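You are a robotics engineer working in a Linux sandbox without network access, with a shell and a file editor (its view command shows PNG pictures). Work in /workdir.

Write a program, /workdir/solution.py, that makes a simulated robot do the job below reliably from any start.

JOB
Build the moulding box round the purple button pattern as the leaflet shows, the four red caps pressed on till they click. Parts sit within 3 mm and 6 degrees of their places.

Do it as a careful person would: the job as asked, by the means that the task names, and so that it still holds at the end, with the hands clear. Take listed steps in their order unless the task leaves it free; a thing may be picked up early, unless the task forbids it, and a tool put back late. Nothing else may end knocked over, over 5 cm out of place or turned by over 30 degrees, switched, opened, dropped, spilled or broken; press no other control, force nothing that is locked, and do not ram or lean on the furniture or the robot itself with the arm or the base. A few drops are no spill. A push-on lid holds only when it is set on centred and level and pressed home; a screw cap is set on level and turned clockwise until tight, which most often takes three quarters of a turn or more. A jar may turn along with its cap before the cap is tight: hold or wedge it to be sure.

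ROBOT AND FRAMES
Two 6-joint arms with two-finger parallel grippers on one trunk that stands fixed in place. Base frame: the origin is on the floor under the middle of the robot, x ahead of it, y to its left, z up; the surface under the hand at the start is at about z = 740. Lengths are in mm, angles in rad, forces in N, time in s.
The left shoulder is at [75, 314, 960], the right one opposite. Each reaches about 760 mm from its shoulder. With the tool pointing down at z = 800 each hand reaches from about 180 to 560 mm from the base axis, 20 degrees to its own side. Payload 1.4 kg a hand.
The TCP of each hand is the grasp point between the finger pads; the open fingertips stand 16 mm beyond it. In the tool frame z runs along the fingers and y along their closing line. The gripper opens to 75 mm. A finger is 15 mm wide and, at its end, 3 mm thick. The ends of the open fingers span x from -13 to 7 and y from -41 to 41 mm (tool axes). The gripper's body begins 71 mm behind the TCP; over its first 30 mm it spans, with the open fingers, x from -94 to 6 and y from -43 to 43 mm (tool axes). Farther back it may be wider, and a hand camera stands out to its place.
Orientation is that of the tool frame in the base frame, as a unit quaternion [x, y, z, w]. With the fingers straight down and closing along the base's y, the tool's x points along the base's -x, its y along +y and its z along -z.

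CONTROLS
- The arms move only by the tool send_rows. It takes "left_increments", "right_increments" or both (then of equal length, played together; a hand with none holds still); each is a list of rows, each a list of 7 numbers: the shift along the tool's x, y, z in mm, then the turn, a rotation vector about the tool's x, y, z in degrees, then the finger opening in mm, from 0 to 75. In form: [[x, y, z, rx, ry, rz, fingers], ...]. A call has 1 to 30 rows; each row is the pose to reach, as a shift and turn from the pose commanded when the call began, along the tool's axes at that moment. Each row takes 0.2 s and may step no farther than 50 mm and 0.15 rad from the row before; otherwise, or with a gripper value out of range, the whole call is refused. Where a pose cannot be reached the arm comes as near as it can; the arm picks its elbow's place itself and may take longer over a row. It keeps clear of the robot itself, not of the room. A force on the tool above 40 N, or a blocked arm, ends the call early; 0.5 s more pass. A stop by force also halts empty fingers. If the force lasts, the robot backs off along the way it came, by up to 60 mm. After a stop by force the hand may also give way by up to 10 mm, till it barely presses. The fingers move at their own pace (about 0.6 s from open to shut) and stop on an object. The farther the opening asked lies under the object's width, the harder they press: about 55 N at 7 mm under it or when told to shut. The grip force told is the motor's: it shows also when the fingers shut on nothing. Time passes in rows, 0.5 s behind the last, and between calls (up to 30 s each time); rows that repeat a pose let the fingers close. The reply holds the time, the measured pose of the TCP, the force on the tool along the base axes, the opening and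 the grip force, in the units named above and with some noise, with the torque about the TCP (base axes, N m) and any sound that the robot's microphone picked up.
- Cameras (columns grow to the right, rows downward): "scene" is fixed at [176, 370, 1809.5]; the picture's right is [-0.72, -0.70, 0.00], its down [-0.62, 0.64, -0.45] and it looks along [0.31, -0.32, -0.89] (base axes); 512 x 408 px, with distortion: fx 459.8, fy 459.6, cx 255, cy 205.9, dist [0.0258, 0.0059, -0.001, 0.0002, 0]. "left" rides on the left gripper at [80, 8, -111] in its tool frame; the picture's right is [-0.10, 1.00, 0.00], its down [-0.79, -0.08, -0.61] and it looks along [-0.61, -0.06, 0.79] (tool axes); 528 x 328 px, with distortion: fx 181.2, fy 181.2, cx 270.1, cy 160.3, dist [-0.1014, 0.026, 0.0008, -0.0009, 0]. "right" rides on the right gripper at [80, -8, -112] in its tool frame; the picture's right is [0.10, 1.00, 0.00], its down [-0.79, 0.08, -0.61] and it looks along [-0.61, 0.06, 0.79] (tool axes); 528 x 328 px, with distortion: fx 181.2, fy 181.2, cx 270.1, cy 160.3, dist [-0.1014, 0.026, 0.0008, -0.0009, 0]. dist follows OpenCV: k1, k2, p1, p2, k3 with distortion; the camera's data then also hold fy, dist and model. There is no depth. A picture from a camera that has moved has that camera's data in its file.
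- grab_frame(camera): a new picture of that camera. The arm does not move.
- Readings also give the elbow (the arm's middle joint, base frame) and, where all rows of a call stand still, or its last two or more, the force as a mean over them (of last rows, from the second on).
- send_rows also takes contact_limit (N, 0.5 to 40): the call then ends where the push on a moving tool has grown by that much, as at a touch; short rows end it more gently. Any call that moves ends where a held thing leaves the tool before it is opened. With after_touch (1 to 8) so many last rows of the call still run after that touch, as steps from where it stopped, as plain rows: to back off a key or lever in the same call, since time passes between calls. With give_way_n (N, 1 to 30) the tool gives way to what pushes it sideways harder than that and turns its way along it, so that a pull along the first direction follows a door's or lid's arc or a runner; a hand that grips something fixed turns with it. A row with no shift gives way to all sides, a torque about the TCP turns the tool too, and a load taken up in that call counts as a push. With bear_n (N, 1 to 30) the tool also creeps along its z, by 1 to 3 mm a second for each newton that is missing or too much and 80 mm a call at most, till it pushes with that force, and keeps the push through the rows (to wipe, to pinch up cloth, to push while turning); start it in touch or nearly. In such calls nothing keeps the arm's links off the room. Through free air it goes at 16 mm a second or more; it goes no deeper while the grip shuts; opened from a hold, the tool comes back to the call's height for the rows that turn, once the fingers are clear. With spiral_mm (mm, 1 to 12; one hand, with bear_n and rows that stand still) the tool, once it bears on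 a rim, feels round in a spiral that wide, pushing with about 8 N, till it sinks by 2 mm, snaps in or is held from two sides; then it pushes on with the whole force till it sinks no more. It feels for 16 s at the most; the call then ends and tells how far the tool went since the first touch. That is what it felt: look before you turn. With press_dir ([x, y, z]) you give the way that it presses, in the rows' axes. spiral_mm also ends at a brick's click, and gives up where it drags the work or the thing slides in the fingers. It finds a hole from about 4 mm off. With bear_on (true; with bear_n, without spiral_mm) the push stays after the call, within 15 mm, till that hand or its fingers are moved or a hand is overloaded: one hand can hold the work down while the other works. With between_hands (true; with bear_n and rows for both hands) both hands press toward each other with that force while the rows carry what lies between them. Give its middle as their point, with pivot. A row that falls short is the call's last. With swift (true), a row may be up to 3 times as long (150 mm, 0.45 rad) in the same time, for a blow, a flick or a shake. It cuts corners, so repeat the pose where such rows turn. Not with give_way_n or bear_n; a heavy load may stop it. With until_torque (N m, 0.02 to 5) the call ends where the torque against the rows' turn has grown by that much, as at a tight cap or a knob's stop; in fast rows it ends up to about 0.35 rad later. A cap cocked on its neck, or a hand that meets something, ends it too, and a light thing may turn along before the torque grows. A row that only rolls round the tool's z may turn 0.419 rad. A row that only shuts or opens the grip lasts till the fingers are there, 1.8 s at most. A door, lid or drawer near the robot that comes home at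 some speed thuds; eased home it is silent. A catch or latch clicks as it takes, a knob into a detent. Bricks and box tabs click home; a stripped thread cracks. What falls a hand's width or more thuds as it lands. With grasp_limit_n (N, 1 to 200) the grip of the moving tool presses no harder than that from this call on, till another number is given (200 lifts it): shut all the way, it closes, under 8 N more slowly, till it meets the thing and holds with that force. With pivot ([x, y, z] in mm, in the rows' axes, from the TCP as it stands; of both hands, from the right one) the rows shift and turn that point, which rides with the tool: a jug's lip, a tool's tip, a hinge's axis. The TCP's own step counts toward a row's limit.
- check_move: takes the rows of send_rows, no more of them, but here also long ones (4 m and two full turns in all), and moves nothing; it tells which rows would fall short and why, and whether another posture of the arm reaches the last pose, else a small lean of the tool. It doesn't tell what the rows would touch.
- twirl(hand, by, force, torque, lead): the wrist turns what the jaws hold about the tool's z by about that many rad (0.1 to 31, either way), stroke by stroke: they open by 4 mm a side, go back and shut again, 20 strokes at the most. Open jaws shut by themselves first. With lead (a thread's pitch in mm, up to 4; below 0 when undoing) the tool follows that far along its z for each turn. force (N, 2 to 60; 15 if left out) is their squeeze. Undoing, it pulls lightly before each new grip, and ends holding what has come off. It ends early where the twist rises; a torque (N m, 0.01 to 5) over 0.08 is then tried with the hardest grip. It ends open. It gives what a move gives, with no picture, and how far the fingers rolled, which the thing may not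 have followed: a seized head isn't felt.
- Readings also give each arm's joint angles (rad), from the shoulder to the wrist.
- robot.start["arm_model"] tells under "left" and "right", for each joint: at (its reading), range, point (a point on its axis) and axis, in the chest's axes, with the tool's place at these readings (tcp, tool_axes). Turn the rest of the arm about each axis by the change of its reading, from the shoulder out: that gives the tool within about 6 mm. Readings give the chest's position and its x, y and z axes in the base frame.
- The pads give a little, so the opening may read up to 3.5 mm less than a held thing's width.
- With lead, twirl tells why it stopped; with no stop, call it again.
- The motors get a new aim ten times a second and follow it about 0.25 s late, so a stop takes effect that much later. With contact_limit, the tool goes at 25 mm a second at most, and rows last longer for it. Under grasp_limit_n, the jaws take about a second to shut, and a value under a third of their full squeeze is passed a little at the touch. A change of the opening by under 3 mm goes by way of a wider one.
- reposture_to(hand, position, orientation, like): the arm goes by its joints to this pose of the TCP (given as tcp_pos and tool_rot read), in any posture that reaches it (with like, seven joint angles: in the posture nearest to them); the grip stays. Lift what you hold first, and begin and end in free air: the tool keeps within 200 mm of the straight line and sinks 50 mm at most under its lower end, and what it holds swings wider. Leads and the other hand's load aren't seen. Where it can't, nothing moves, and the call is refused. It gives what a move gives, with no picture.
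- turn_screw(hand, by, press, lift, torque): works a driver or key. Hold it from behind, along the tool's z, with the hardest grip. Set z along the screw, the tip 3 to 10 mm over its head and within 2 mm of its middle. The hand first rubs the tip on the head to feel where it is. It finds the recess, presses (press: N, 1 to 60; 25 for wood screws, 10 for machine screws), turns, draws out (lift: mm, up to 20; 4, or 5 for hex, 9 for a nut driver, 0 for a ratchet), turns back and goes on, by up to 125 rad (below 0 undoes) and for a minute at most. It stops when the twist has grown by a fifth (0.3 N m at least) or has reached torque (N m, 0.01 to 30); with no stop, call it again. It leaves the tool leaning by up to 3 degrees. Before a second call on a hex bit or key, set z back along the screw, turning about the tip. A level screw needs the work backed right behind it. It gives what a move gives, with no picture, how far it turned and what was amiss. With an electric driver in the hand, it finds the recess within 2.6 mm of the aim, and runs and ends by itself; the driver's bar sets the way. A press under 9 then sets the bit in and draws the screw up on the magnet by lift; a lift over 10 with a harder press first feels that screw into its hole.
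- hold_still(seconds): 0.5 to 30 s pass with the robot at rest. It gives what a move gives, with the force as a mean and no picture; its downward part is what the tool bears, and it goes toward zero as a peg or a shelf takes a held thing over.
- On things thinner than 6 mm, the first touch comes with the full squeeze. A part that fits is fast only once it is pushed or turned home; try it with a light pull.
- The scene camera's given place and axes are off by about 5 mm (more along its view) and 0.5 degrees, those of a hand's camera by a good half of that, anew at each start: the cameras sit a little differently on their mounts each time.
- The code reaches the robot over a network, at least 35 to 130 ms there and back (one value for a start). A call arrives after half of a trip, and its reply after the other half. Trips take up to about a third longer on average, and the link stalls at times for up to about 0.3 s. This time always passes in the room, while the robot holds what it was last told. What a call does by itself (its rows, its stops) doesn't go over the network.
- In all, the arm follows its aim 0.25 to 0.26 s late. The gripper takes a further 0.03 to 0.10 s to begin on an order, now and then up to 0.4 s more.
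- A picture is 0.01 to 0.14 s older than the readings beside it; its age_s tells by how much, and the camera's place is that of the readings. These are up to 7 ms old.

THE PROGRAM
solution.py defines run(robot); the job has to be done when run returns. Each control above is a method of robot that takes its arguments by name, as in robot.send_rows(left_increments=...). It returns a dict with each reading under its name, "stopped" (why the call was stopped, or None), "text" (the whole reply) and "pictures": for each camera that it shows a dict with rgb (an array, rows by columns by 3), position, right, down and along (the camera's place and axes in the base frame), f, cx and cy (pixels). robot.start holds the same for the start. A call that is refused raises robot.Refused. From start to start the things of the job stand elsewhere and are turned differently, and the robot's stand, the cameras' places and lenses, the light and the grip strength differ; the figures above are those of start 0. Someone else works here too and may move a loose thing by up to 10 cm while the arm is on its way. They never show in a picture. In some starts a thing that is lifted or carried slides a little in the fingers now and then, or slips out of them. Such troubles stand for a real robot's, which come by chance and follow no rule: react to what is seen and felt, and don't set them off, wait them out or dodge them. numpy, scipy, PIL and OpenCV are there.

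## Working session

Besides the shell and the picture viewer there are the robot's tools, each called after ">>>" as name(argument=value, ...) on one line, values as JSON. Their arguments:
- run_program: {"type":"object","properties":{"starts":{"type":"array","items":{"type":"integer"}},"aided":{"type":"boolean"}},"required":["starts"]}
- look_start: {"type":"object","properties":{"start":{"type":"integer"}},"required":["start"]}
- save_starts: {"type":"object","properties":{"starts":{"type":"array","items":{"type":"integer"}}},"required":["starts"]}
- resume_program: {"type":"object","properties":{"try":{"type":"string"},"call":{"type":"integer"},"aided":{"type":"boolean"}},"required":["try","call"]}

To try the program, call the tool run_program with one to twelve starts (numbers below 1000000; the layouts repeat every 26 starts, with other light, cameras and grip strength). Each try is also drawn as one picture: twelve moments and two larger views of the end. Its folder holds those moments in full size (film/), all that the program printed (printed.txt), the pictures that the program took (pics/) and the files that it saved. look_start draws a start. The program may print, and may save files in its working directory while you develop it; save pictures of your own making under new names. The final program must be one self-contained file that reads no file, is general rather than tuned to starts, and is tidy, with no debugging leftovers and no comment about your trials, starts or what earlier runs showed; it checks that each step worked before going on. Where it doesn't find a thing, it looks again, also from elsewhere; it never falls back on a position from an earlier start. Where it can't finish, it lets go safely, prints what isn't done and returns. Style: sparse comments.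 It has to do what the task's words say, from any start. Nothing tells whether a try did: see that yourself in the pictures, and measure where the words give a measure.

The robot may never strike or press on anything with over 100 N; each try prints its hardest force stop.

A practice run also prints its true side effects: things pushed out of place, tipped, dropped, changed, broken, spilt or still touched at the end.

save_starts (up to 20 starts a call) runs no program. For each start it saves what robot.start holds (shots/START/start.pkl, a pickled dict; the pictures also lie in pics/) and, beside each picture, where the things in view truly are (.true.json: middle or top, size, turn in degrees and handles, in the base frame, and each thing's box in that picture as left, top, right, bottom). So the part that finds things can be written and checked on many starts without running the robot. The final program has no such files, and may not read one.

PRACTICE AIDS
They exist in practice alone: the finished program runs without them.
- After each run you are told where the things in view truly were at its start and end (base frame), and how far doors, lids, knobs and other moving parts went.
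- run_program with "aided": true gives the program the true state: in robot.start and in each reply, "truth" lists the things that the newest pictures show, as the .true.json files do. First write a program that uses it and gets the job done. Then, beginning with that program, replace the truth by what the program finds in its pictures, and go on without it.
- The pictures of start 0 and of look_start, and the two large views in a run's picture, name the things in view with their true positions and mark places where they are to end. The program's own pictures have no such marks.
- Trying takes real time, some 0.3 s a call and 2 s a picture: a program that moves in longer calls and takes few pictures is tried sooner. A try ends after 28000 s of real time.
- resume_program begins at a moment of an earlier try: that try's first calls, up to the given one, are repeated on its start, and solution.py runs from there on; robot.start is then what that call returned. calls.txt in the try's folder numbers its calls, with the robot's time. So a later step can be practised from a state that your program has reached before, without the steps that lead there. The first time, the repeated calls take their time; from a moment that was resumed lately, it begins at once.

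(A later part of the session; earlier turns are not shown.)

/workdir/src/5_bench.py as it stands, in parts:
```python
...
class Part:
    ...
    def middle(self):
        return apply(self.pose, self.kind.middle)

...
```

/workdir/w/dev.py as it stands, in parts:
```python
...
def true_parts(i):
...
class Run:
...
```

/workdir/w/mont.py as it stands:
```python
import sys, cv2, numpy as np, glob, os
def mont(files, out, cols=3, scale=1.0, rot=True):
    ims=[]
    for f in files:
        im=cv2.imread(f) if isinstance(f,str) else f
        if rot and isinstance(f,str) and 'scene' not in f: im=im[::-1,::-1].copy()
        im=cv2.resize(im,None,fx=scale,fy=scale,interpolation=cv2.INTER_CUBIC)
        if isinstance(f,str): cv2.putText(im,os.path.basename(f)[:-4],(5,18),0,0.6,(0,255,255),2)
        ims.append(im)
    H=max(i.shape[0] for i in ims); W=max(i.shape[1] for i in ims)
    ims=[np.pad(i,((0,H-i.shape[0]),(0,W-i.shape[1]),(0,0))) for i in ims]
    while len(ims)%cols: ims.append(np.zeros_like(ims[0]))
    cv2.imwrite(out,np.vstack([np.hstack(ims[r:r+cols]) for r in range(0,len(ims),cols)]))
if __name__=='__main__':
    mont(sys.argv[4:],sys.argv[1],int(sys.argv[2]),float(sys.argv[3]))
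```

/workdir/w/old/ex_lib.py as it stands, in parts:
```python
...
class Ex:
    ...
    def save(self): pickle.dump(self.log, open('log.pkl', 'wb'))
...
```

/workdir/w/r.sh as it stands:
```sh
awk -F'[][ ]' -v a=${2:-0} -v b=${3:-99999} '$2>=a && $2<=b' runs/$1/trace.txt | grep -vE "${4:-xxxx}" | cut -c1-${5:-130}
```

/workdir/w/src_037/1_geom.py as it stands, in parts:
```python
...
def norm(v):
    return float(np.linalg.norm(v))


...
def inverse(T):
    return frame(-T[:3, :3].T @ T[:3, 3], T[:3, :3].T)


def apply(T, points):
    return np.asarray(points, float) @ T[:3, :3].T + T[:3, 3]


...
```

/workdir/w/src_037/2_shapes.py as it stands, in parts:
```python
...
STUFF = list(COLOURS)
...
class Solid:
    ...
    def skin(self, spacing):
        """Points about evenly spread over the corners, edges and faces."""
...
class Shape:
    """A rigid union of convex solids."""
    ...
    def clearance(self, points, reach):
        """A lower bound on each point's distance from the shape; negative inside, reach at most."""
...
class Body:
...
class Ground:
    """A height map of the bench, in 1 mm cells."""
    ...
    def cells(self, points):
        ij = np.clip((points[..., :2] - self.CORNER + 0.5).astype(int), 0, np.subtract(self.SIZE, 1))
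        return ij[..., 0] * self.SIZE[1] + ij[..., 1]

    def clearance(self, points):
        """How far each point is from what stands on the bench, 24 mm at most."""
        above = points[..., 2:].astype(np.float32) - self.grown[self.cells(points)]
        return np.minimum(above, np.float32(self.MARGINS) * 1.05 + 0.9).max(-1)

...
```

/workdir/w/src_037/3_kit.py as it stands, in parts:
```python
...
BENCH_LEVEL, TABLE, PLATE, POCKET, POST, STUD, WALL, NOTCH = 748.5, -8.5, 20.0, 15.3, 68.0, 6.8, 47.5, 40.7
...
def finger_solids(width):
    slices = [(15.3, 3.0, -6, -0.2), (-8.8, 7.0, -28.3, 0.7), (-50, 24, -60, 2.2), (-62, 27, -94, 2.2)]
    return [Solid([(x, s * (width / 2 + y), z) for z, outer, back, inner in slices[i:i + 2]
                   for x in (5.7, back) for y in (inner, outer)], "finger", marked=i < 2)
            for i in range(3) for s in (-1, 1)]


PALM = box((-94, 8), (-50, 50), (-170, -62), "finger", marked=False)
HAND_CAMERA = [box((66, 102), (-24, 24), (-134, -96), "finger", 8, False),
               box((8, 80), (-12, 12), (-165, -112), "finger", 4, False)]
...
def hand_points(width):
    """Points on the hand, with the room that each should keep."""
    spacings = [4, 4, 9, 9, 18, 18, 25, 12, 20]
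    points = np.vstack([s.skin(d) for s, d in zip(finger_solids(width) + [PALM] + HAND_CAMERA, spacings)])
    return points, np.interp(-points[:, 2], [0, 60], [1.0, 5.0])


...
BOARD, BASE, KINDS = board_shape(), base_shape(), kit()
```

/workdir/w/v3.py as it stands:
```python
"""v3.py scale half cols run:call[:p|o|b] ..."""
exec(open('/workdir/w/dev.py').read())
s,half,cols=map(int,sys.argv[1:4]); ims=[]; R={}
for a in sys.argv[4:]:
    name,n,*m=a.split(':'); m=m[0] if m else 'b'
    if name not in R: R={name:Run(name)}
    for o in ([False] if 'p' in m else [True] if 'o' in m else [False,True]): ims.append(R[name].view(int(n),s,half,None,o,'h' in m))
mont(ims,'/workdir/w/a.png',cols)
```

```bash
cd /workdir; export OMP_NUM_THREADS=1; sh w/r.sh 038_start178 117 165 "kick|identify" 170; cat > w/t1.py <<'E'
exec(open('/workdir/w/dev.py').read())
R=Run('038_start178')
for n in range(115,165):
    name,kw,r=R.log[n]
    if name!='grab_frame': print(n,name,len(list(kw.values())[0]) if name=='send_rows' else '',r['time_s'],r.get('right_tcp_pos'),r.get('right_joint angles'),r.get('right_width'),r.get('right_elbow'))
E
python3 w/t1.py
```

```text
[117 176s] look left q 0.86 706 [ 0.07  0.06  0.7  -0.02 -0.05  0.01] sd [0.12 0.16 0.09 0.04 0.05 0.04]
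[117 176s] CHECK cone 1.00 0.98 42 [ 0.14 -0.51  0.84] [-0.02  0.13 -0.51  0.78  0.32 -0.06] [2.1  1.98 1.98]
[117 176s] ===== cone
[117 176s] STUDY cone [-140.46 -416.52   -0.92]
[123 193s] look right q 0.89 517 [ 2.54  0.02  0.54 -0.03  0.06  0.12] sd [0.24 0.2  0.59 0.1  0.08 0.03]
[126 200s] look right q 0.89 81 [ 1.58  1.48 -0.96 -0.08  0.06  0.02] sd [0.25 0.37 0.55 0.14 0.12 0.07]
[126 200s] FETCH cone right 2.00 [-140.98 -416.71   -0.13] lean 29.82 opening 23 rise 27.61
[130 214s] look right q 0.97 60 [-0.42 -0.12  0.17 -0.02 -0.    0.04] sd [1.01 0.66 1.13 0.18 0.17 0.09]
[130 214s] locate cone 2 0.95 [ 0.03 -0.04 -0.02 -0.65 -1.16 -0.45] [-140.87 -416.77   -0.22] 90.05
[130 214s] settle [ 1.5   0.24  2.24 -0.67 -1.5  -0.42]
[131 215s] settle [ 1.46  0.48 -6.54  0.08 -0.23 -0.01]
[132 217s] settle [-0.19  0.11 -5.97 -0.12 -0.03 -0.36]
[133 219s] settle [ 0.48  0.39 -4.02 -0.2   0.3  -0.35]
[134 221s] settle [-0.34  0.29 -3.5  -0.36  0.57 -0.61]
[135 222s] settle [-0.58  0.18 -3.07 -0.5   0.83 -0.69]
[136 223s] settle [-0.67  0.15 -3.03 -0.53  0.91 -0.69]
[137 224s] settle [-0.72  0.13 -2.72 -0.62  1.18 -0.7 ]
[138 224s] look right q 0.90 61 [-0.4  -0.6  -0.5  -0.02  0.17 -0.1 ] sd [0.82 0.63 1.17 0.17 0.16 0.08]
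[138 224s] locate cone 2 0.94 [-0.06  0.1   0.02  0.09  0.69 -0.12] [-140.91 -416.68   -0.21] 90.12
[138 224s] settle [-1.21 -1.02 -2.83 -0.62  1.99 -0.94]
[139 226s] settle [-1.71 -0.58 -3.23 -0.46  1.97 -1.16]
[140 227s] settle [-1.78 -0.6  -3.24 -0.46  1.97 -1.17]
[141 228s] settle [-1.78 -0.59 -3.25 -0.45  1.97 -1.17]
[142 230s] settle [-1.86 -0.62 -3.14 -0.46  1.97 -1.17]
[143 231s] settle [-1.81 -0.61 -3.13 -0.46  1.96 -1.17]
[144 232s] settle [-1.86 -0.62 -3.14 -0.46  1.97 -1.17]
[145 232s] look right q 0.97 62 [ 0.09  0.12  0.16 -0.01 -0.   -0.01] sd [0.77 0.62 1.15 0.17 0.16 0.07]
[145 232s] locate cone 2 0.91 [-0.16  0.22 -1.25 -0.59  0.14 -0.3 ] [-141.01 -416.48   -1.57] 90.72
[145 232s] settle [-1.76 -0.72 -4.13 -1.12  2.08 -1.5 ]
[146 233s] settle [-2.15 -0.3  -4.47 -0.9   2.17 -1.5 ]
[147 235s] settle [-2.02 -0.31 -4.53 -0.9   2.14 -1.46]
[148 236s] settle [-1.98 -0.39 -4.6  -0.88  2.16 -1.34]
[149 237s] settle [-2.17 -0.45 -4.84 -0.83  2.15 -1.26]
[150 238s] settle [-2.14 -0.49 -4.85 -0.82  2.21 -1.18]
[151 239s] settle [-2.26 -0.54 -5.   -0.81  2.18 -1.18]
[152 239s] look right q 0.81 62 [-0.02  0.17  0.25  0.01 -0.01  0.04] sd [0.76 0.62 1.12 0.17 0.16 0.08]
[152 239s] locate cone 2 0.93 [-0.19  0.12 -0.36  0.26 -0.06  0.2 ] [-141.24 -416.35   -1.88] 90.45
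[152 239s] shut 3.24 22.70 16
[155 243s] STUDY cone [-141.24 -416.35   -1.88]
[156 252s] TEXT heard: thud, thud, thud, thud
[159 254s] look right q 0.89 516 [ 0.27 -0.12  0.46  0.06  0.09  0.05] sd [0.23 0.19 0.52 0.09 0.07 0.03]
[162 261s] look right q 0.85 281 [-0.02 -0.52 -0.17 -0.   -0.12 -0.02] sd [0.57 0.51 0.43 0.05 0.08 0.06]
[162 261s] FETCH cone right 2.00 [-140.92 -416.83   -0.46] lean 30.37 opening 23 rise 27.47
115 send_rows 1 174.4 [211.4, -516.1, 976.7] [-0.913, 0.133, 0.0, 1.698, 1.318, 1.564, -0.307] 24.1 [93.9, -344.0, 1223.4]
116 send_rows 6 176.2 [211.4, -516.1, 976.8] [-0.913, 0.133, 0.0, 1.698, 1.318, 1.564, -0.307] 24.1 [91.7, -342.2, 1222.3]
118 send_rows 28 185.4 [211.4, -516.0, 977.0] [-0.915, 0.133, 0.0, 1.698, 1.318, 1.564, -0.309] 24.1 [93.9, -342.4, 1220.9]
119 reposture_to  186.2 [211.4, -516.0, 977.0] [-0.915, 0.133, 0.0, 1.698, 1.318, 1.564, -0.309] 24.1 [93.9, -342.4, 1220.9]
120 reposture_to  187.1 [212.0, -516.2, 976.8] [-0.911, 0.134, 0.0, 1.696, 1.318, 1.566, -0.309] 24.1 [96.4, -346.6, 1221.6]
121 send_rows 21 191.9 [434.8, -280.2, 796.0] [0.056, 0.639, 0.0, 1.723, 0.668, 1.573, -0.019] 74.9 [238.0, -290.4, 1170.7]
122 reposture_to  192.7 [434.6, -280.2, 795.6] [0.056, 0.639, 0.0, 1.724, 0.667, 1.573, -0.021] 74.9 [238.0, -290.4, 1170.7]
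124 send_rows 25 198.7 [416.2, -276.5, 789.8] [0.23, 0.389, 0.0, 2.265, 0.066, 2.096, 0.719] 74.9 [178.8, -272.3, 1203.1]
125 reposture_to  199.5 [415.8, -276.2, 788.2] [0.23, 0.394, 0.0, 2.265, 0.065, 2.096, 0.719] 74.9 [177.2, -270.2, 1202.2]
127 send_rows 30 209.1 [419.9, -288.0, 855.4] [0.295, 0.726, 0.0, 1.494, 1.129, 2.007, -0.616] 23.0 [246.0, -242.7, 1157.8]
128 send_rows 15 212.7 [429.1, -285.1, 788.9] [0.318, 0.997, 0.0, 1.349, 1.196, 1.981, -1.028] 23.0 [292.2, -223.6, 1105.9]
129 reposture_to  213.6 [429.0, -284.9, 788.2] [0.318, 0.998, 0.0, 1.349, 1.196, 1.981, -1.028] 23.0 [289.4, -226.2, 1104.0]
131 send_rows 5 215.4 [428.9, -285.1, 769.4] [0.323, 1.035, 0.0, 1.367, 1.133, 1.998, -1.007] 22.9 [294.8, -221.9, 1094.0]
132 send_rows 6 217.2 [430.7, -284.9, 768.9] [0.321, 1.033, 0.0, 1.367, 1.126, 1.998, -1.016] 22.9 [294.8, -221.9, 1094.0]
133 send_rows 6 219.0 [430.6, -285.4, 768.0] [0.321, 1.028, 0.0, 1.381, 1.11, 1.998, -1.016] 22.9 [293.0, -221.8, 1097.5]
134 send_rows 6 220.9 [431.2, -285.3, 767.5] [0.321, 1.025, 0.0, 1.386, 1.098, 1.998, -1.021] 22.9 [292.5, -225.1, 1097.6]
135 send_rows 3 222.1 [431.4, -285.2, 766.9] [0.321, 1.021, 0.0, 1.393, 1.089, 1.997, -1.023] 22.9 [293.3, -222.2, 1096.6]
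136 send_rows 3 223.3 [431.5, -285.2, 766.9] [0.321, 1.021, 0.0, 1.395, 1.087, 1.997, -1.023] 22.9 [291.5, -223.1, 1101.2]
137 send_rows 3 224.5 [431.5, -285.3, 766.4] [0.321, 1.016, 0.0, 1.401, 1.079, 1.997, -1.023] 23.0 [292.3, -221.5, 1096.7]
139 send_rows 3 225.9 [431.8, -285.4, 766.6] [0.321, 1.018, 0.0, 1.401, 1.079, 2.0, -1.026] 23.0 [292.3, -221.5, 1096.7]
140 send_rows 3 227.1 [431.9, -285.5, 766.6] [0.321, 1.018, 0.0, 1.4, 1.079, 2.0, -1.026] 23.0 [292.3, -221.5, 1096.7]
141 send_rows 3 228.3 [431.9, -285.6, 766.6] [0.321, 1.018, 0.0, 1.4, 1.079, 2.0, -1.026] 23.0 [292.3, -221.5, 1096.7]
142 send_rows 3 229.5 [432.1, -285.4, 766.3] [0.321, 1.018, 0.0, 1.4, 1.08, 2.0, -1.026] 23.0 [292.3, -221.5, 1096.7]
143 send_rows 3 230.8 [432.0, -285.4, 766.3] [0.321, 1.018, 0.0, 1.4, 1.08, 2.0, -1.026] 23.0 [292.3, -221.5, 1096.7]
144 send_rows 3 232.0 [432.1, -285.4, 766.3] [0.321, 1.018, 0.0, 1.4, 1.08, 2.0, -1.026] 23.0 [292.3, -221.5, 1096.7]
146 send_rows 3 233.4 [432.6, -285.4, 766.4] [0.321, 1.019, 0.0, 1.396, 1.08, 2.002, -1.023] 22.7 [292.7, -223.6, 1095.2]
147 send_rows 3 234.6 [432.5, -285.3, 766.4] [0.321, 1.019, 0.0, 1.396, 1.082, 2.002, -1.023] 22.7 [292.7, -223.6, 1095.2]
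148 send_rows 3 235.8 [432.4, -285.4, 766.4] [0.321, 1.021, 0.0, 1.395, 1.084, 2.002, -1.019] 22.7 [290.3, -224.7, 1099.3]
149 send_rows 3 237.0 [432.4, -285.3, 766.5] [0.321, 1.023, 0.0, 1.391, 1.087, 2.002, -1.018] 22.7 [290.3, -224.7, 1099.3]
150 send_rows 3 238.2 [432.4, -285.3, 766.5] [0.321, 1.023, 0.0, 1.391, 1.087, 2.002, -1.016] 22.7 [290.3, -224.7, 1099.3]
151 send_rows 3 239.4 [432.5, -285.3, 766.6] [0.321, 1.023, 0.0, 1.389, 1.089, 2.002, -1.016] 22.7 [293.5, -222.3, 1097.6]
153 send_rows 1 240.4 [432.5, -285.4, 766.8] [0.321, 1.023, 0.0, 1.389, 1.089, 2.002, -1.016] 22.7 [293.5, -222.3, 1097.6]
154 send_rows 1 241.2 [432.6, -285.3, 766.9] [0.321, 1.023, 0.0, 1.388, 1.089, 2.002, -1.016] 22.7 [293.5, -222.3, 1097.6]
155 send_rows 6 243.0 [433.4, -285.0, 797.1] [0.321, 0.951, 0.0, 1.389, 1.15, 2.002, -1.018] 23.1 [282.4, -226.2, 1113.2]
156 send_rows 30 252.0 [435.3, -278.9, 804.0] [0.058, 0.634, 0.0, 1.698, 0.707, 1.571, -0.021] 74.9 [235.3, -290.3, 1171.7]
157 send_rows 3 253.2 [438.0, -278.8, 795.0] [0.058, 0.651, 0.0, 1.709, 0.672, 1.571, -0.021] 74.9 [238.3, -290.1, 1169.5]
158 reposture_to  254.0 [437.3, -279.2, 794.4] [0.058, 0.651, 0.0, 1.71, 0.668, 1.571, -0.021] 74.9 [238.3, -290.1, 1169.5]
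160 send_rows 28 260.6 [402.1, -286.1, 779.1] [-0.093, 0.333, 0.0, 2.618, -0.548, 1.204, -0.36] 74.9 [165.4, -311.5, 1207.9]
161 reposture_to  261.4 [402.1, -286.1, 779.1] [-0.093, 0.333, 0.0, 2.618, -0.548, 1.204, -0.36] 74.9 [165.4, -311.5, 1207.9]
163 send_rows 30 270.7 [428.0, -288.4, 843.6] [0.311, 0.901, 0.0, 1.304, 1.349, 1.991, -1.007] 23.0 [276.2, -229.4, 1124.6]
164 send_rows 7 272.7 [429.0, -287.9, 789.1] [0.312, 1.004, 0.0, 1.342, 1.203, 1.993, -1.009] 23.0 [292.9, -224.1, 1102.3]
```

```bash
cd /workdir; export OMP_NUM_THREADS=1; python3 w/v3.py 1 0 3 038_start178:123:p 038_start178:126:p 038_start178:130:p 038_start178:138:p 038_start178:152:p 038_start178:159:p; cat > w/t1.py <<'E'
exec(open('/workdir/w/dev.py').read())
R=Run('038_start178')
for n in (123,126,130,138,145,152,159,162,166,174):
    if n not in R.kept: continue
    k=R.kept[n]; T=k['tool']; pin=[P for nm,P,s in k['parts'] if nm=='pin'][0]
    pts=apply(inverse(T)@pin,KINDS['pin'].points)
    sh=Shape(finger_solids(k['opening'])+[PALM]+HAND_CAMERA)
    c=sh.clearance(pts,60); print(n,'pin clearance',c.min().round(1),pts[c.argmin()], 'eye',k['pose'][:3,3])
    for nm,P,s in k['parts']:
        if nm=='cap':
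            pts=apply(inverse(T)@P,KINDS[nm].points); c=sh.clearance(pts,60)
            if c.min()<30: print('   cap',c.min(),pts[c.argmin()])
print([n for n in R.kept if 160<n<200])
E
python3 w/t1.py
```

```text
123 pin clearance 31.9 [ 37.65  86.32 -27.42] eye [-223.51 -420.73  140.56]
126 pin clearance 27.9 [ 35.86  40.85 -59.87] eye [-254.68 -332.7    80.88]
130 pin clearance 4.6 [-57.48  54.6  -59.11] eye [-128.69 -430.    164.36]
   cap 28.123727421270758 [-102.85  -15.95  -33.88]
138 pin clearance 5.1 [-46.76  55.07 -75.97] eye [-132.61 -428.7   142.34]
   cap 9.615256110162736 [-91.01 -13.41 -50.75]
145 pin clearance 5.2 [-46.8   55.17 -76.16] eye [-132.02 -428.52  142.31]
   cap 9.411147250748186 [-90.81 -13.44 -50.89]
152 pin clearance 5.8 [-46.25  55.79 -75.89] eye [-131.97 -427.93  142.78]
   cap 9.366302535071732 [-90.8  -12.59 -50.94]
159 pin clearance 32.3 [ 40.04  80.98 -29.7 ] eye [-220.94 -418.79  138.94]
162 pin clearance 34.6 [-29.63  81.21  -7.1 ] eye [-284.62 -472.59   53.94]
166 pin clearance 5.7 [-59.66  55.66 -58.  ] eye [-130.2  -431.07  163.72]
   cap 24.81403924734383 [-104.6   -13.85  -37.19]
[162, 166, 175, 182, 189, 193, 195, 199]
```

View /workdir/w/a.png

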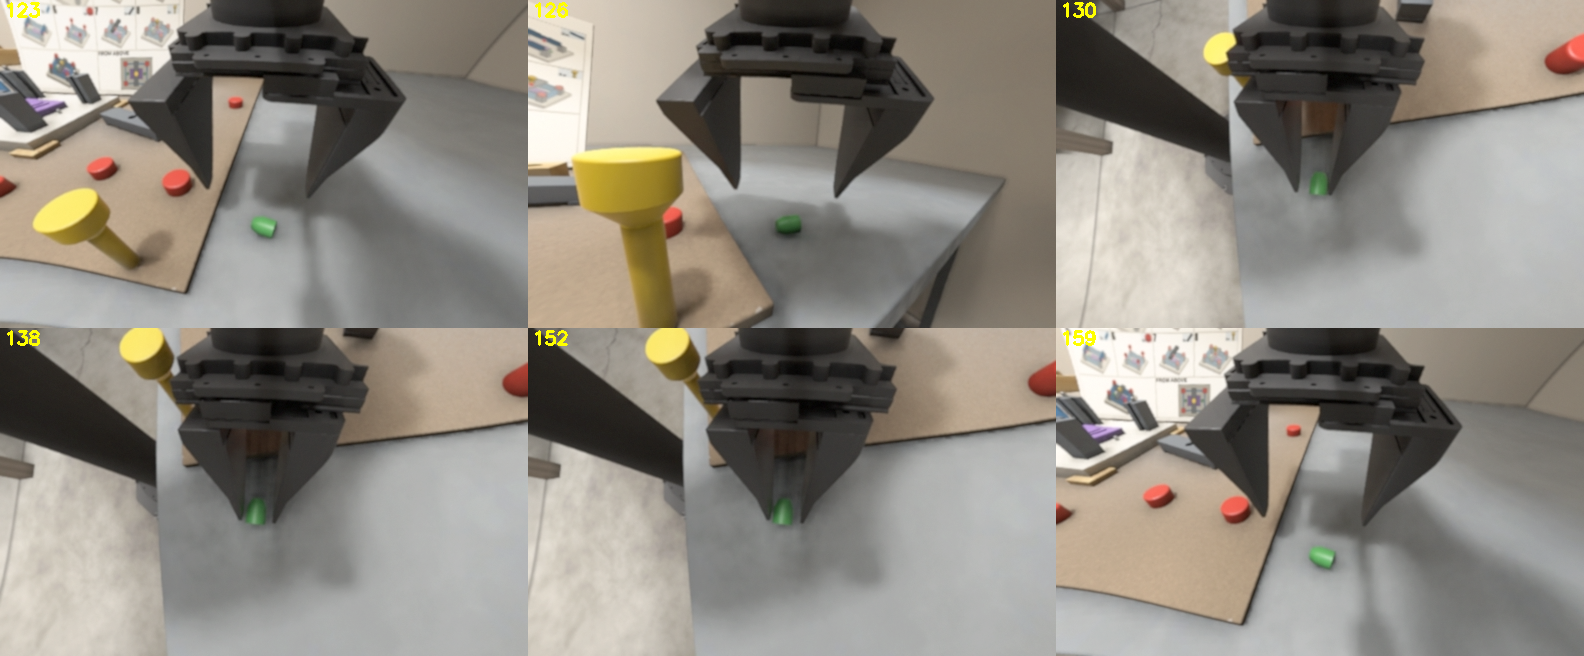

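```bash
cd /workdir; export OMP_NUM_THREADS=1; sh w/r.sh 038_start178 162 215 "kick|identify" 150; for r in 038_start204 038_start230; do echo $r; grep -A45 "FETCH cone right" runs/$r/trace.txt | grep -E "FETCH|settle|shut|DELIVER|look" | cut -c1-150 | head -30; done
```

```text
[162 261s] look right q 0.85 281 [-0.02 -0.52 -0.17 -0.   -0.12 -0.02] sd [0.57 0.51 0.43 0.05 0.08 0.06]
[162 261s] FETCH cone right 2.00 [-140.92 -416.83   -0.46] lean 30.37 opening 23 rise 27.47
[166 274s] look right q 0.91 57 [-0.2   0.13  0.15 -0.   -0.01  0.08] sd [0.74 0.59 1.   0.16 0.14 0.08]
[166 274s] locate cone 2 0.98 [ 0.06  0.13 -0.07  0.   -0.   -0.34] [-140.8  -416.71   -0.53] 90.28
[166 274s] settle [ 2.4   2.93  2.64 -0.02 -0.67 -0.05]
[167 275s] settle [-0.66 -0.35  1.42 -0.88 -0.14  0.52]
[168 277s] settle [ 0.47  1.24 -7.02 -0.02 -0.34  0.13]
[169 278s] settle [-0.12  1.48 -6.69  0.01  0.03  0.06]
[170 280s] settle [-0.72  1.1  -5.69 -0.3   0.22 -0.23]
[171 282s] settle [-0.95  0.43 -5.08 -0.58  0.38 -0.16]
[172 284s] settle [-1.39  0.13 -4.51 -0.76  0.62 -0.23]
[173 285s] settle [-1.58  0.1  -3.8  -0.87  1.01 -0.24]
[174 286s] settle [-1.64  0.03 -3.59 -1.    1.28 -0.28]
[175 286s] look right q 0.92 61 [ 0.15 -0.33 -0.22 -0.04  0.03 -0.03] sd [0.67 0.57 1.   0.15 0.14 0.07]
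[175 286s] locate cone 2 0.94 [ 0.17  0.   -0.04  0.18 -0.04  0.22] [-140.67 -416.7    -0.53] 90.09
[175 286s] settle [-1.1  -0.87 -3.73 -0.92  1.23 -0.1 ]
[176 288s] settle [-2.01 -0.15 -3.61 -0.86  1.62 -0.58]
[177 289s] settle [-2.46 -0.36 -2.59 -1.09  2.   -0.72]
[178 290s] settle [-2.62 -0.5  -2.33 -1.21  2.21 -0.76]
[179 291s] settle [-2.66 -0.46 -2.37 -1.25  2.38 -0.78]
[180 292s] settle [-2.48 -0.45 -2.39 -1.24  2.31 -0.77]
[181 294s] settle [-2.52 -0.38 -2.35 -1.23  2.26 -0.84]
[182 294s] look right q 0.90 58 [-0.12  0.28  0.2   0.01  0.02  0.  ] sd [0.66 0.58 0.98 0.15 0.14 0.07]
[182 294s] locate cone 2 0.36 [-0.07  0.15 -0.73  0.9   0.77 -0.06] [-140.73 -416.55   -1.14] 89.40
[182 294s] locate cone 0 0.92 [ 2.79 -0.67 -0.88  1.1  -1.34  1.6 ] [-138.15 -417.31   -1.17] 88.72
[182 294s] settle [ 0.17 -1.31 -2.68 -0.2   0.89  0.75]
[183 295s] settle [-1.87  0.36 -3.1   0.19  1.23 -0.26]
[184 296s] settle [-2.7  -0.19 -2.86 -0.08  1.34 -0.48]
[185 298s] settle [-2.86 -0.32 -2.32 -0.26  1.78 -0.47]
[186 299s] settle [-2.89 -0.24 -1.86 -0.37  2.04 -0.59]
[187 300s] settle [-2.69 -0.27 -1.64 -0.43  2.08 -0.63]
[188 301s] settle [-2.61 -0.37 -1.41 -0.54  2.12 -0.72]
[189 301s] look right q 0.89 62 [ 0.04  0.28  0.17  0.01 -0.02  0.02] sd [0.66 0.58 0.97 0.15 0.14 0.07]
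[189 301s] locate cone 1 0.95 [-0.09  0.14 -0.21 -0.41  1.68 -0.64] [-138.12 -417.19   -1.51] 89.47
[192 304s] shut 1.53 14.40 16
[193 304s] look right q 0.91 66 [-0.1   0.16  0.45 -0.04 -0.02 -0.03] sd [1.18 1.11 1.45 0.36 0.32 0.16]
[193 304s] gauge 0.36 0.58 69 [-0.21 -0.88  0.16  0.12 -0.02  0.02]
[193 304s]   wide 0.38 0.56 74 [-0.28 -1.07  3.79  0.61 -0.12  0.03]
[195 306s] look right q 0.97 71 [-0.16  0.32 -0.01  0.04 -0.    0.05] sd [0.67 0.59 0.96 0.15 0.15 0.07]
[195 306s] gauge 0.42 0.56 72 [-0.21 -0.84  0.04  0.08 -0.01  0.  ]
[195 306s]   wide 0.41 0.51 71 [-0.25 -0.95  1.01  0.62 -0.11  0.02]
[195 306s] DELIVER True [  0.   -54.    21.37] tilt 10.00 lean 51.82 depth 6.79
[199 315s] look right q 0.82 707 [ 0.47  1.49 -0.57  0.09  0.03 -0.01] sd [0.19 0.09 0.17 0.08 0.04 0.07]
[199 315s] gauge 0.56 0.17 64 [-0.07 -0.07 -0.82  0.15 -0.04  0.01]
[199 315s]   wide 0.56 0.19 64 [-0.04  0.06 -0.89  0.71 -0.19  0.01]
[201 317s] look right q 0.82 609 [ 0.48  0.37  0.62  0.1  -0.13 -0.04] sd [0.16 0.09 0.14 0.06 0.03 0.06]
[201 317s] gauge 0.45 0.40 67 [-0.12 -0.18 -0.98  0.08  0.03  0.  ]
[201 317s]   wide 0.45 0.40 67 [-0.16 -0.25 -1.03  0.53 -0.08  0.  ]
[201 317s] ALIGN [ 4.33  1.65  4.74  0.4  -0.9  -0.11]
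[201 317s] settle [ 4.33  1.65  4.74  0.4  -0.9  -0.11]
[202 319s] settle [0.62 0.68 2.26 0.07 0.06 0.07]
[203 320s] settle [ 1.3  -0.63  1.05 -0.36 -0.14 -0.21]
[204 321s] settle [-0.25  0.01  1.22 -0.11  0.11  0.07]
[205 321s] look right q 0.84 635 [ 0.52  0.3   0.64  0.14 -0.05  0.07] sd [0.15 0.08 0.12 0.06 0.03 0.06]
[205 321s] gauge 0.49 0.40 68 [ 0.04  0.14 -0.48  0.18 -0.04  0.01]
[205 321s]   wide 0.38 0.26 48 [ 0.35  1.56 -0.79 -1.29  0.32 -0.01]
[205 321s] ALIGN [-0.13 -0.18  1.66 -0.05  0.17  0.12]
[206 323s] PECK 0 0 0 read [-0.73 -0.4  -2.32]
[209 326s] look right q 0.82 600 [ 0.08  0.13 -0.48  0.05  0.04  0.01] sd [0.33 0.13 0.19 0.1  0.04 0.13]
[209 326s] gauge 0.44 0.67 70 [ 0.   -0.09 -0.94  0.13 -0.03 -0.  ]
[209 326s]   wide 0.42 0.67 67 [ 0.02 -0.02 -1.01  0.58 -0.14  0.  ]
[209 326s] FEEL [ 0.72  2.79 -1.32  0.7  -0.54  0.32] read [ 0.75  2.94 -1.71]
[212 330s] look right q 0.82 617 [-0.26  0.13 -0.23  0.02  0.02  0.01] sd [0.15 0.08 0.12 0.06 0.03 0.06]
[212 330s] gauge 0.38 0.34 66 [-0.1  -0.15 -0.92  0.07  0.    0.  ]
[212 330s]   wide 0.38 0.36 66 [-0.12 -0.26 -0.96  0.62 -0.13 -0.  ]
[212 330s] ALIGN [ 3.33  0.5   5.47  0.29 -0.84 -0.14]
[212 330s] settle [ 3.33  0.5   5.47  0.29 -0.83 -0.14]
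[213 331s] settle [ 0.3   0.55  4.45  0.42  0.08 -0.16]
[214 332s] settle [ 1.69 -0.8   3.04  0.05 -0.35 -0.52]
[215 334s] settle [ 0.66  0.26  2.85  0.41  0.08 -0.48]
038_start204
[136 203s] FETCH cone right 2.00 [-140.83 -417.15   -0.37] lean 31.68 opening 23 rise 27.83
[140 214s] look right q 0.98 57 [-0.53 -0.55  0.17 -0.02  0.02 -0.  ] sd [0.82 0.66 1.13 0.16 0.16 0.08]
[140 214s] settle [0.89 2.52 1.57 0.49 0.52 0.28]
[141 215s] settle [-0.73  0.89  3.67 -0.17  0.78  0.17]
[142 217s] settle [-3.09  0.27 -6.76 -0.18  0.85  0.17]
[143 219s] settle [-2.74  0.37 -5.59 -0.37  1.07  0.01]
[144 220s] settle [-2.81  0.34 -5.25 -0.52  1.33 -0.09]
[145 221s] settle [-2.83  0.37 -4.92 -0.6   1.5  -0.16]
[146 222s] settle [-3.    0.41 -4.36 -0.77  1.86 -0.33]
[147 223s] settle [-3.15  0.45 -4.08 -0.87  1.97 -0.48]
[148 225s] settle [-3.28  0.46 -3.77 -0.95  2.08 -0.61]
[149 225s] look right q 0.92 59 [-0.12 -0.56 -0.09 -0.03  0.07 -0.03] sd [0.76 0.64 1.15 0.16 0.16 0.07]
[149 225s] settle [-0.5  -0.78 -4.74 -0.43  0.04  0.22]
[150 227s] settle [-0.64 -0.8  -4.49 -0.48  0.09  0.15]
[151 228s] settle [-0.78 -0.72 -4.28 -0.48  0.1   0.07]
[152 230s] settle [-0.89 -0.7  -4.29 -0.51  0.13 -0.01]
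[153 232s] settle [-0.9  -0.71 -4.23 -0.52  0.14 -0.02]
[154 234s] settle [-0.94 -0.7  -4.13 -0.56  0.28 -0.02]
[155 235s] settle [-0.98 -0.73 -4.   -0.58  0.34 -0.02]
[156 235s] look right q 0.93 59 [-0.01  0.07  0.24 -0.01 -0.   -0.  ] sd [0.74 0.63 1.14 0.16 0.15 0.07]
[156 235s] settle [-1.15 -0.7  -4.33 -0.27  0.9  -0.01]
[157 237s] settle [-1.67 -0.63 -3.71 -0.35  0.94 -0.35]
[158 238s] settle [-2.04 -0.59 -3.44 -0.52  1.16 -0.65]
[159 239s] settle [-2.13 -0.6  -3.03 -0.58  1.29 -0.72]
[160 240s] settle [-2.36 -0.59 -2.76 -0.66  1.49 -0.8 ]
[161 241s] settle [-2.35 -0.61 -2.67 -0.7   1.56 -0.83]
[162 243s] settle [-2.55 -0.68 -2.71 -0.73  1.56 -0.91]
[163 243s] look right q 0.95 61 [-0.1   0.33  0.05  0.01  0.02  0.02] sd [0.73 0.64 1.13 0.16 0.15 0.07]
[166 245s] shut 2.16 14.50 16
038_start230
[132 205s] FETCH cone right 2.00 [-141.21 -416.66    0.02] lean 29.60 opening 23 rise 27.38
[136 218s] look right q 0.98 66 [-0.76 -0.46  0.08 -0.02 -0.02  0.06] sd [0.87 0.66 1.09 0.17 0.16 0.08]
[136 218s] settle [1.1  0.31 1.47 1.67 4.75 0.47]
[137 220s] settle [-0.15 -2.02  0.3   1.    3.92 -0.62]
[138 222s] settle [-1.93 -0.55 -4.26 -0.09  0.16 -0.24]
[139 223s] settle [-2.15 -0.79 -3.46 -0.21  0.38 -0.23]
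[140 224s] settle [-1.7  -0.72 -2.87 -0.25  0.42 -0.21]
[141 226s] settle [-1.63 -0.68 -2.78 -0.3   0.59 -0.24]
[142 227s] settle [-1.81 -0.68 -2.46 -0.36  0.67 -0.33]
[143 228s] settle [-1.82 -0.67 -2.31 -0.38  0.73 -0.33]
[144 229s] settle [-2.   -0.73 -2.2  -0.42  0.82 -0.34]
[145 229s] look right q 0.93 60 [-0.06 -0.66 -0.22 -0.04  0.08 -0.06] sd [0.84 0.66 1.12 0.17 0.16 0.08]
[145 229s] settle [-1.66 -0.8  -3.27  0.06  0.69 -1.25]
[146 231s] settle [-1.67 -0.6  -3.07  0.04  1.09 -1.2 ]
[147 232s] settle [-1.7  -0.61 -2.93  0.04  1.2  -1.14]
[148 233s] settle [-1.71 -0.63 -2.86  0.03  1.25 -1.1 ]
[149 234s] settle [-1.88 -0.68 -2.57 -0.04  1.49 -1.11]
[150 235s] settle [-1.74 -0.66 -2.58 -0.04  1.51 -1.08]
[151 237s] settle [-1.93 -0.7  -2.3  -0.07  1.64 -1.09]
[152 237s] look right q 0.95 62 [-0.05 -0.17 -0.16 -0.03  0.04 -0.04] sd [0.79 0.64 1.09 0.17 0.15 0.08]
[152 237s] settle [-1.56 -0.28 -2.93 -0.01  1.52 -1.19]
[153 238s] settle [-2.14 -0.48 -2.28 -0.13  1.94 -1.17]
[154 239s] settle [-2.59 -0.73 -1.89 -0.25  2.01 -1.25]
[155 240s] settle [-2.81 -0.97 -1.41 -0.4   2.32 -1.21]
[156 242s] settle [-2.07 -0.81 -1.96 -0.29  2.2  -1.04]
[157 243s] settle [-2.17 -0.84 -2.03 -0.31  2.19 -1.08]
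```

```bash
cd /workdir; export OMP_NUM_THREADS=1; cat > w/t1.py <<'E'
exec(open('/workdir/w/dev.py').read())
for run,ns in (('038_start178',(138,145,152,175,182,189)),('038_start204',(149,156,163)),('038_start230',(145,152))):
  R=Run(run)
  for n in ns:
    k=R.kept[n]; T=k['tool']
    pts=hand_points(round(k['opening']))[0]; w=apply(T,pts); g=Ground([Body(BOARD)])
    h=w[:,2]-g.height.ravel()[g.cells(w)]
    back=pts[:,2]<-30
    print(run,n,'tip',h[~back].min().round(1),pts[~back][h[~back].argmin()],'back',h[back].min().round(1),pts[back][h[back].argmin()],'up in tool',T[2,:3])
    sh=Shape(finger_solids(k['opening'])+[PALM]+HAND_CAMERA)
    for nm,P,s in k['parts']:
        if nm=='cap':
            p=apply(inverse(T)@P,KINDS[nm].points); c=sh.clearance(p,60)
            if c.min()<30: print('   cap',c.min().round(1),p[c.argmin()], p[p[:,2].argmin()])
E
python3 w/t1.py
```

```text
038_start178 138 tip 6.0 [ -6.  -14.5  15.3] back 19.3 [-46.41 -28.21 -32.34] up in tool [ 0.49  0.01 -0.87]
   cap 9.6 [-91.01 -13.41 -50.75] [-91.01 -13.41 -50.75]
038_start178 145 tip 6.0 [ -6.  -14.5  15.3] back 19.2 [-46.41 -28.21 -32.34] up in tool [ 0.49  0.01 -0.87]
   cap 9.4 [-90.81 -13.44 -50.89] [-90.81 -13.44 -50.89]
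038_start178 152 tip 6.4 [ -6.  -14.5  15.3] back 19.4 [-46.41 -28.21 -32.34] up in tool [ 0.49  0.01 -0.87]
   cap 9.4 [-90.8  -12.59 -50.94] [-90.8  -12.59 -50.94]
038_start178 175 tip 6.4 [ -6.  -14.5  15.3] back 19.7 [-46.41 -28.21 -32.34] up in tool [ 0.48  0.03 -0.88]
   cap 10.3 [-91.76 -10.91 -50.27] [-91.76 -10.91 -50.27]
038_start178 182 tip 4.9 [ -6.  -14.5  15.3] back 19.1 [-46.41 -28.21 -32.34] up in tool [ 0.47  0.01 -0.88]
   cap 9.9 [-91.46 -11.22 -50.62] [-91.46 -11.22 -50.62]
038_start178 189 tip 3.4 [-6.  14.5 15.3] back 18.1 [-46.41  28.21 -32.34] up in tool [ 0.47 -0.01 -0.89]
   cap 9.6 [-91.52 -11.46 -50.9 ] [-91.52 -11.46 -50.9 ]
038_start204 149 tip 6.8 [ -6.  -14.   15.3] back 18.9 [-46.41 -27.71 -32.34] up in tool [ 0.5   0.04 -0.87]
   cap 8.8 [-91.27  -8.92 -51.67] [-91.74  -5.6  -51.8 ]
038_start204 156 tip 6.2 [ -6.  -14.   15.3] back 18.6 [-46.41 -27.71 -32.34] up in tool [ 0.5   0.03 -0.87]
   cap 8.7 [-91.02  -8.85 -51.77] [-91.49  -5.53 -51.91]
038_start204 163 tip 5.1 [ -6.  -14.   15.3] back 18.2 [-46.41 -27.71 -32.34] up in tool [ 0.49  0.02 -0.87]
   cap 8.5 [-91.45  -5.74 -52.05] [-91.45  -5.74 -52.05]
038_start230 145 tip 4.3 [ -6.  -14.5  15.3] back 16.4 [-46.41 -28.21 -32.34] up in tool [ 0.48  0.12 -0.87]
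   cap 8.6 [-88.78 -16.69 -51.08] [-91.37 -10.58 -51.65]
038_start230 152 tip 3.8 [ -6.  -14.5  15.3] back 16.5 [-46.41 -28.21 -32.34] up in tool [ 0.47  0.11 -0.88]
   cap 8.8 [-89.5  -16.45 -51.11] [-92.03 -10.32 -51.74]
```

```bash
cd /workdir; export OMP_NUM_THREADS=1; cat > w/t2.py <<'E'
exec(open('/workdir/w/dev.py').read())
from multiprocessing import Pool
fix=np.vstack([s.skin(4) for s in BASE.solids+BOARD.solids[2:] if STUFF[s.stuff]!='paper'])
def one(d):
    try: log,kept=pickle.load(open(d,'rb'))
    except Exception: return np.zeros((0,4))
    out=[np.zeros((0,4))]
    for n,k in kept.items():
        if not k['side'] or k['tool'][2,3]>130: continue
        T=k['tool']; g=np.array([(x,y,0) for x in range(-140,141,4) for y in range(-140,141,4)],float)+T[:3,3]*[1,1,0]
        g[(g[:,0]<-199)|(abs(g[:,1])>369),2]=TABLE; g=g[g[:,0]>-225]
        pts=np.vstack([fix,g]+[apply(P,KINDS[nm].points) for nm,P,s in k['parts'] if P is not None])
        p=apply(inverse(T),pts); p=p[(p[:,0]<-20)&(p[:,0]>-140)&(p[:,2]<10)&(p[:,2]>-130)&(abs(p[:,1])<80)&(p[:,2]<15.3+(p[:,0]+6)*0.6)]
        out.append(np.c_[p,np.full(len(p),k['opening'])])
    return np.vstack(out)
ds=[d for d in sorted(glob.glob('/workdir/runs/0[23]*/log.pkl')) if int(d.split('/')[3][:3]) in (21,22,23,24,34,35,37,38)]
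print(len(ds))
with Pool(4) as P: A=np.vstack(P.map(one,ds))
np.save('/workdir/w/cloud.npy',A); print(A.shape)
E
nproc; time python3 w/t2.py; cat > w/t3.py <<'E'
exec(open('/workdir/w/dev.py').read())
A=np.load('/workdir/w/cloud.npy'); ims=[]
d=abs(A[:,1])-A[:,3]/2
for lo,hi in ((-40,0),(0,8),(8,16),(16,26)):
    im=np.full((600,600,3),255,np.uint8); S=A[(d>=lo)&(d<hi)]
    f=lambda x,z:(int((x+140)*4),int((z+130)*4))
    for x,y,z,o in S: cv2.circle(im,f(x,z),1,(0,0,0),-1)
    cv2.polylines(im,[np.array([f(*p) for p in [(-6,15.3),(-28.3,-8.8),(-60,-50),(-94,-62),(-94,-130)]])],False,(0,0,255),1)
    cv2.putText(im,f'{lo}..{hi}',(400,30),0,1,(255,0,0),2); ims.append(im)
mont(ims,'/workdir/w/a.png',2)
E
python3 w/t3.py
```

```text
1
48
(70202, 4)
real	0m9.411s
user	0m11.900s
sys	0m2.419s
```

View /workdir/w/a.png

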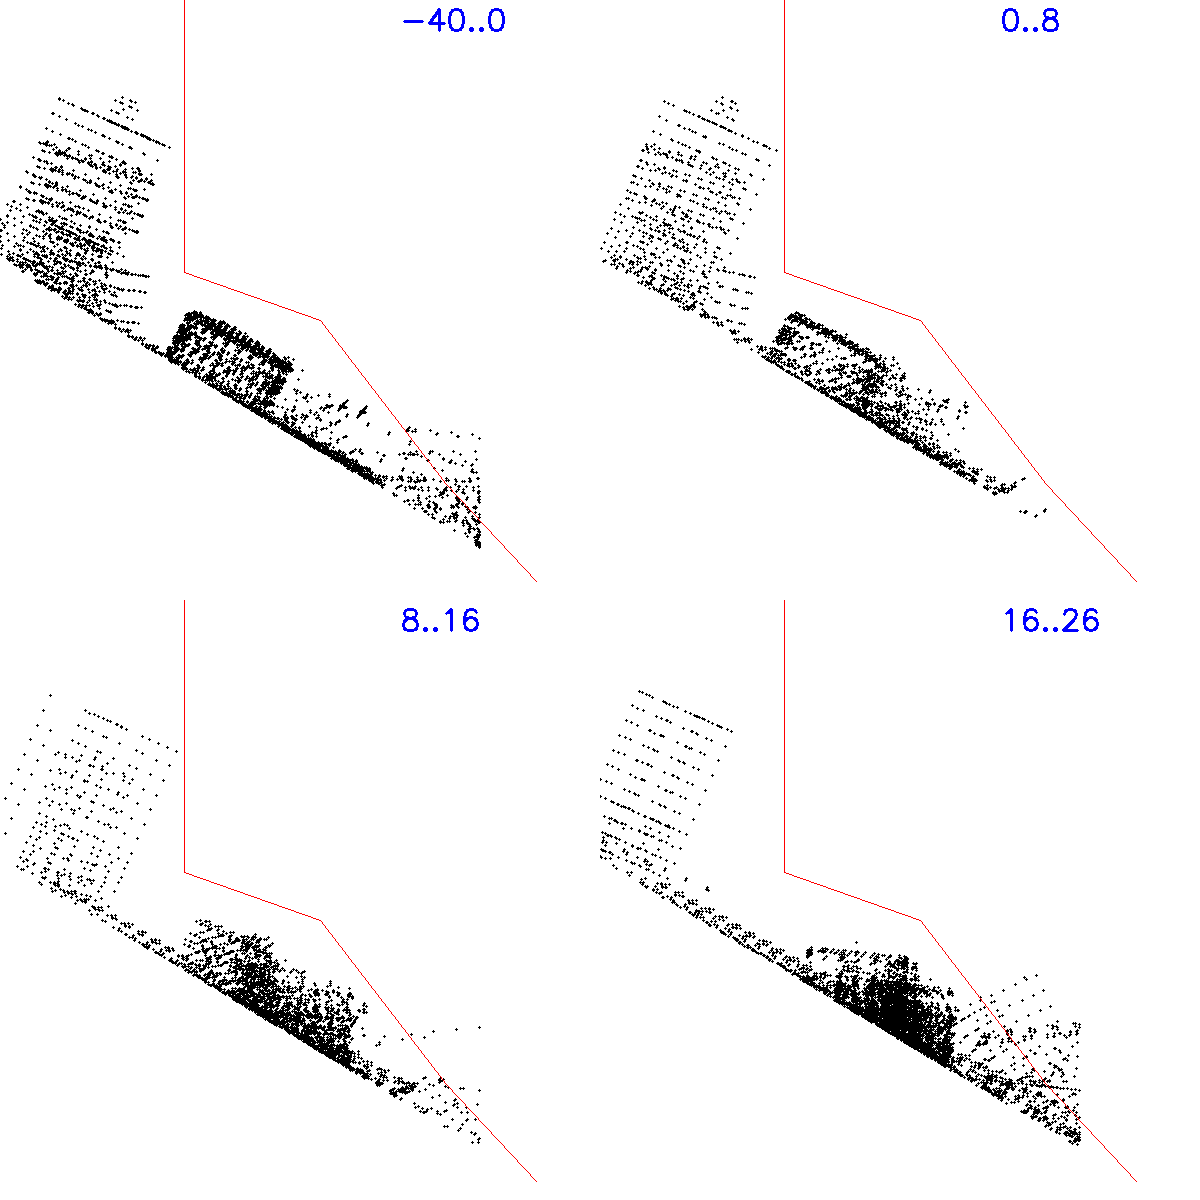

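```bash
cd /workdir; export OMP_NUM_THREADS=1; cat > w/t1.py <<'E'
exec(open('/workdir/w/dev.py').read())
for i in range(26):
    b,ps=true_parts(i); pin=[p for p in ps if p.kind.name=='pin']
    if not pin: continue
    pin=pin[0]; d=[(np.linalg.norm(apply(p.pose,p.kind.points)[:,:2]-pin.middle[:2],axis=1).min().round(),p.kind.name) for p in ps if p is not pin]
    print(i,pin.middle,round(pin.tilt),sorted(d)[:2])
E
python3 w/t1.py | sed 's/np.float64//g'
```

```text
0 [   6.   -209.     51.25] 0 [((88.0), 'cap'), ((112.0), 'bridge')]
1 [-142.     35.     51.25] 0 [((75.0), 'pattern'), ((160.0), 'cone')]
2 [-123.   -350.     51.25] 0 [((49.0), 'cap'), ((64.0), 'cap')]
3 [  41.   -257.     51.25] 0 [((52.0), 'cap'), ((68.0), 'cap')]
4 [-216.    -33.     42.25] 0 [((40.0), 'pattern'), ((105.0), 'cap')]
5 [  97.   -164.     51.25] 0 [((41.0), 'bridge'), ((94.0), 'cap')]
6 [   9.   -304.     51.25] 0 [((36.0), 'bridge'), ((64.0), 'cap')]
7 [ 144.   -283.     51.25] 0 [((91.0), 'bridge'), ((173.0), 'cap')]
8 [ -82.   -283.     51.25] 0 [((48.0), 'cap'), ((53.0), 'cap')]
9 [  86.   -171.     51.25] 0 [((77.0), 'cap'), ((88.0), 'cap')]
10 [-153.   -175.     51.25] 0 [((106.0), 'cap'), ((111.0), 'cap')]
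11 [-121.   -364.     51.25] 0 [((35.0), 'cap'), ((143.0), 'bridge')]
12 [-176.93 -215.88    8.  ] 78 [((64.0), 'cap'), ((93.0), 'cone')]
13 [  22.   -161.     51.25] 0 [((65.0), 'cap'), ((84.0), 'cone')]
14 [-186.   -320.     51.25] 0 [((68.0), 'cap'), ((74.0), 'cap')]
15 [  55.   -321.     51.25] 0 [((38.0), 'cap'), ((52.0), 'cap')]
16 [-129.   -359.     51.25] 0 [((54.0), 'cap'), ((165.0), 'cap')]
17 [-192.   -121.     51.25] 0 [((110.0), 'cap'), ((139.0), 'cone')]
18 [-123.   -240.     51.25] 0 [((76.0), 'cap'), ((90.0), 'cap')]
19 [ 102.   -173.     51.25] 0 [((97.0), 'bridge'), ((129.0), 'cap')]
20 [ -49.   -367.     51.25] 0 [((109.0), 'bridge'), ((195.0), 'cone')]
21 [-116.   -360.     51.25] 0 [((43.0), 'pattern'), ((61.0), 'bridge')]
22 [-189.   -324.     51.25] 0 [((66.0), 'cap'), ((95.0), 'cone')]
23 [-114.   -131.     51.25] 0 [((40.0), 'cap'), ((102.0), 'cap')]
24 [-154.    -76.     51.25] 0 [((76.0), 'pattern'), ((170.0), 'cap')]
25 [-175.   -283.     51.25] 0 [((50.0), 'cap'), ((125.0), 'cone')]
```

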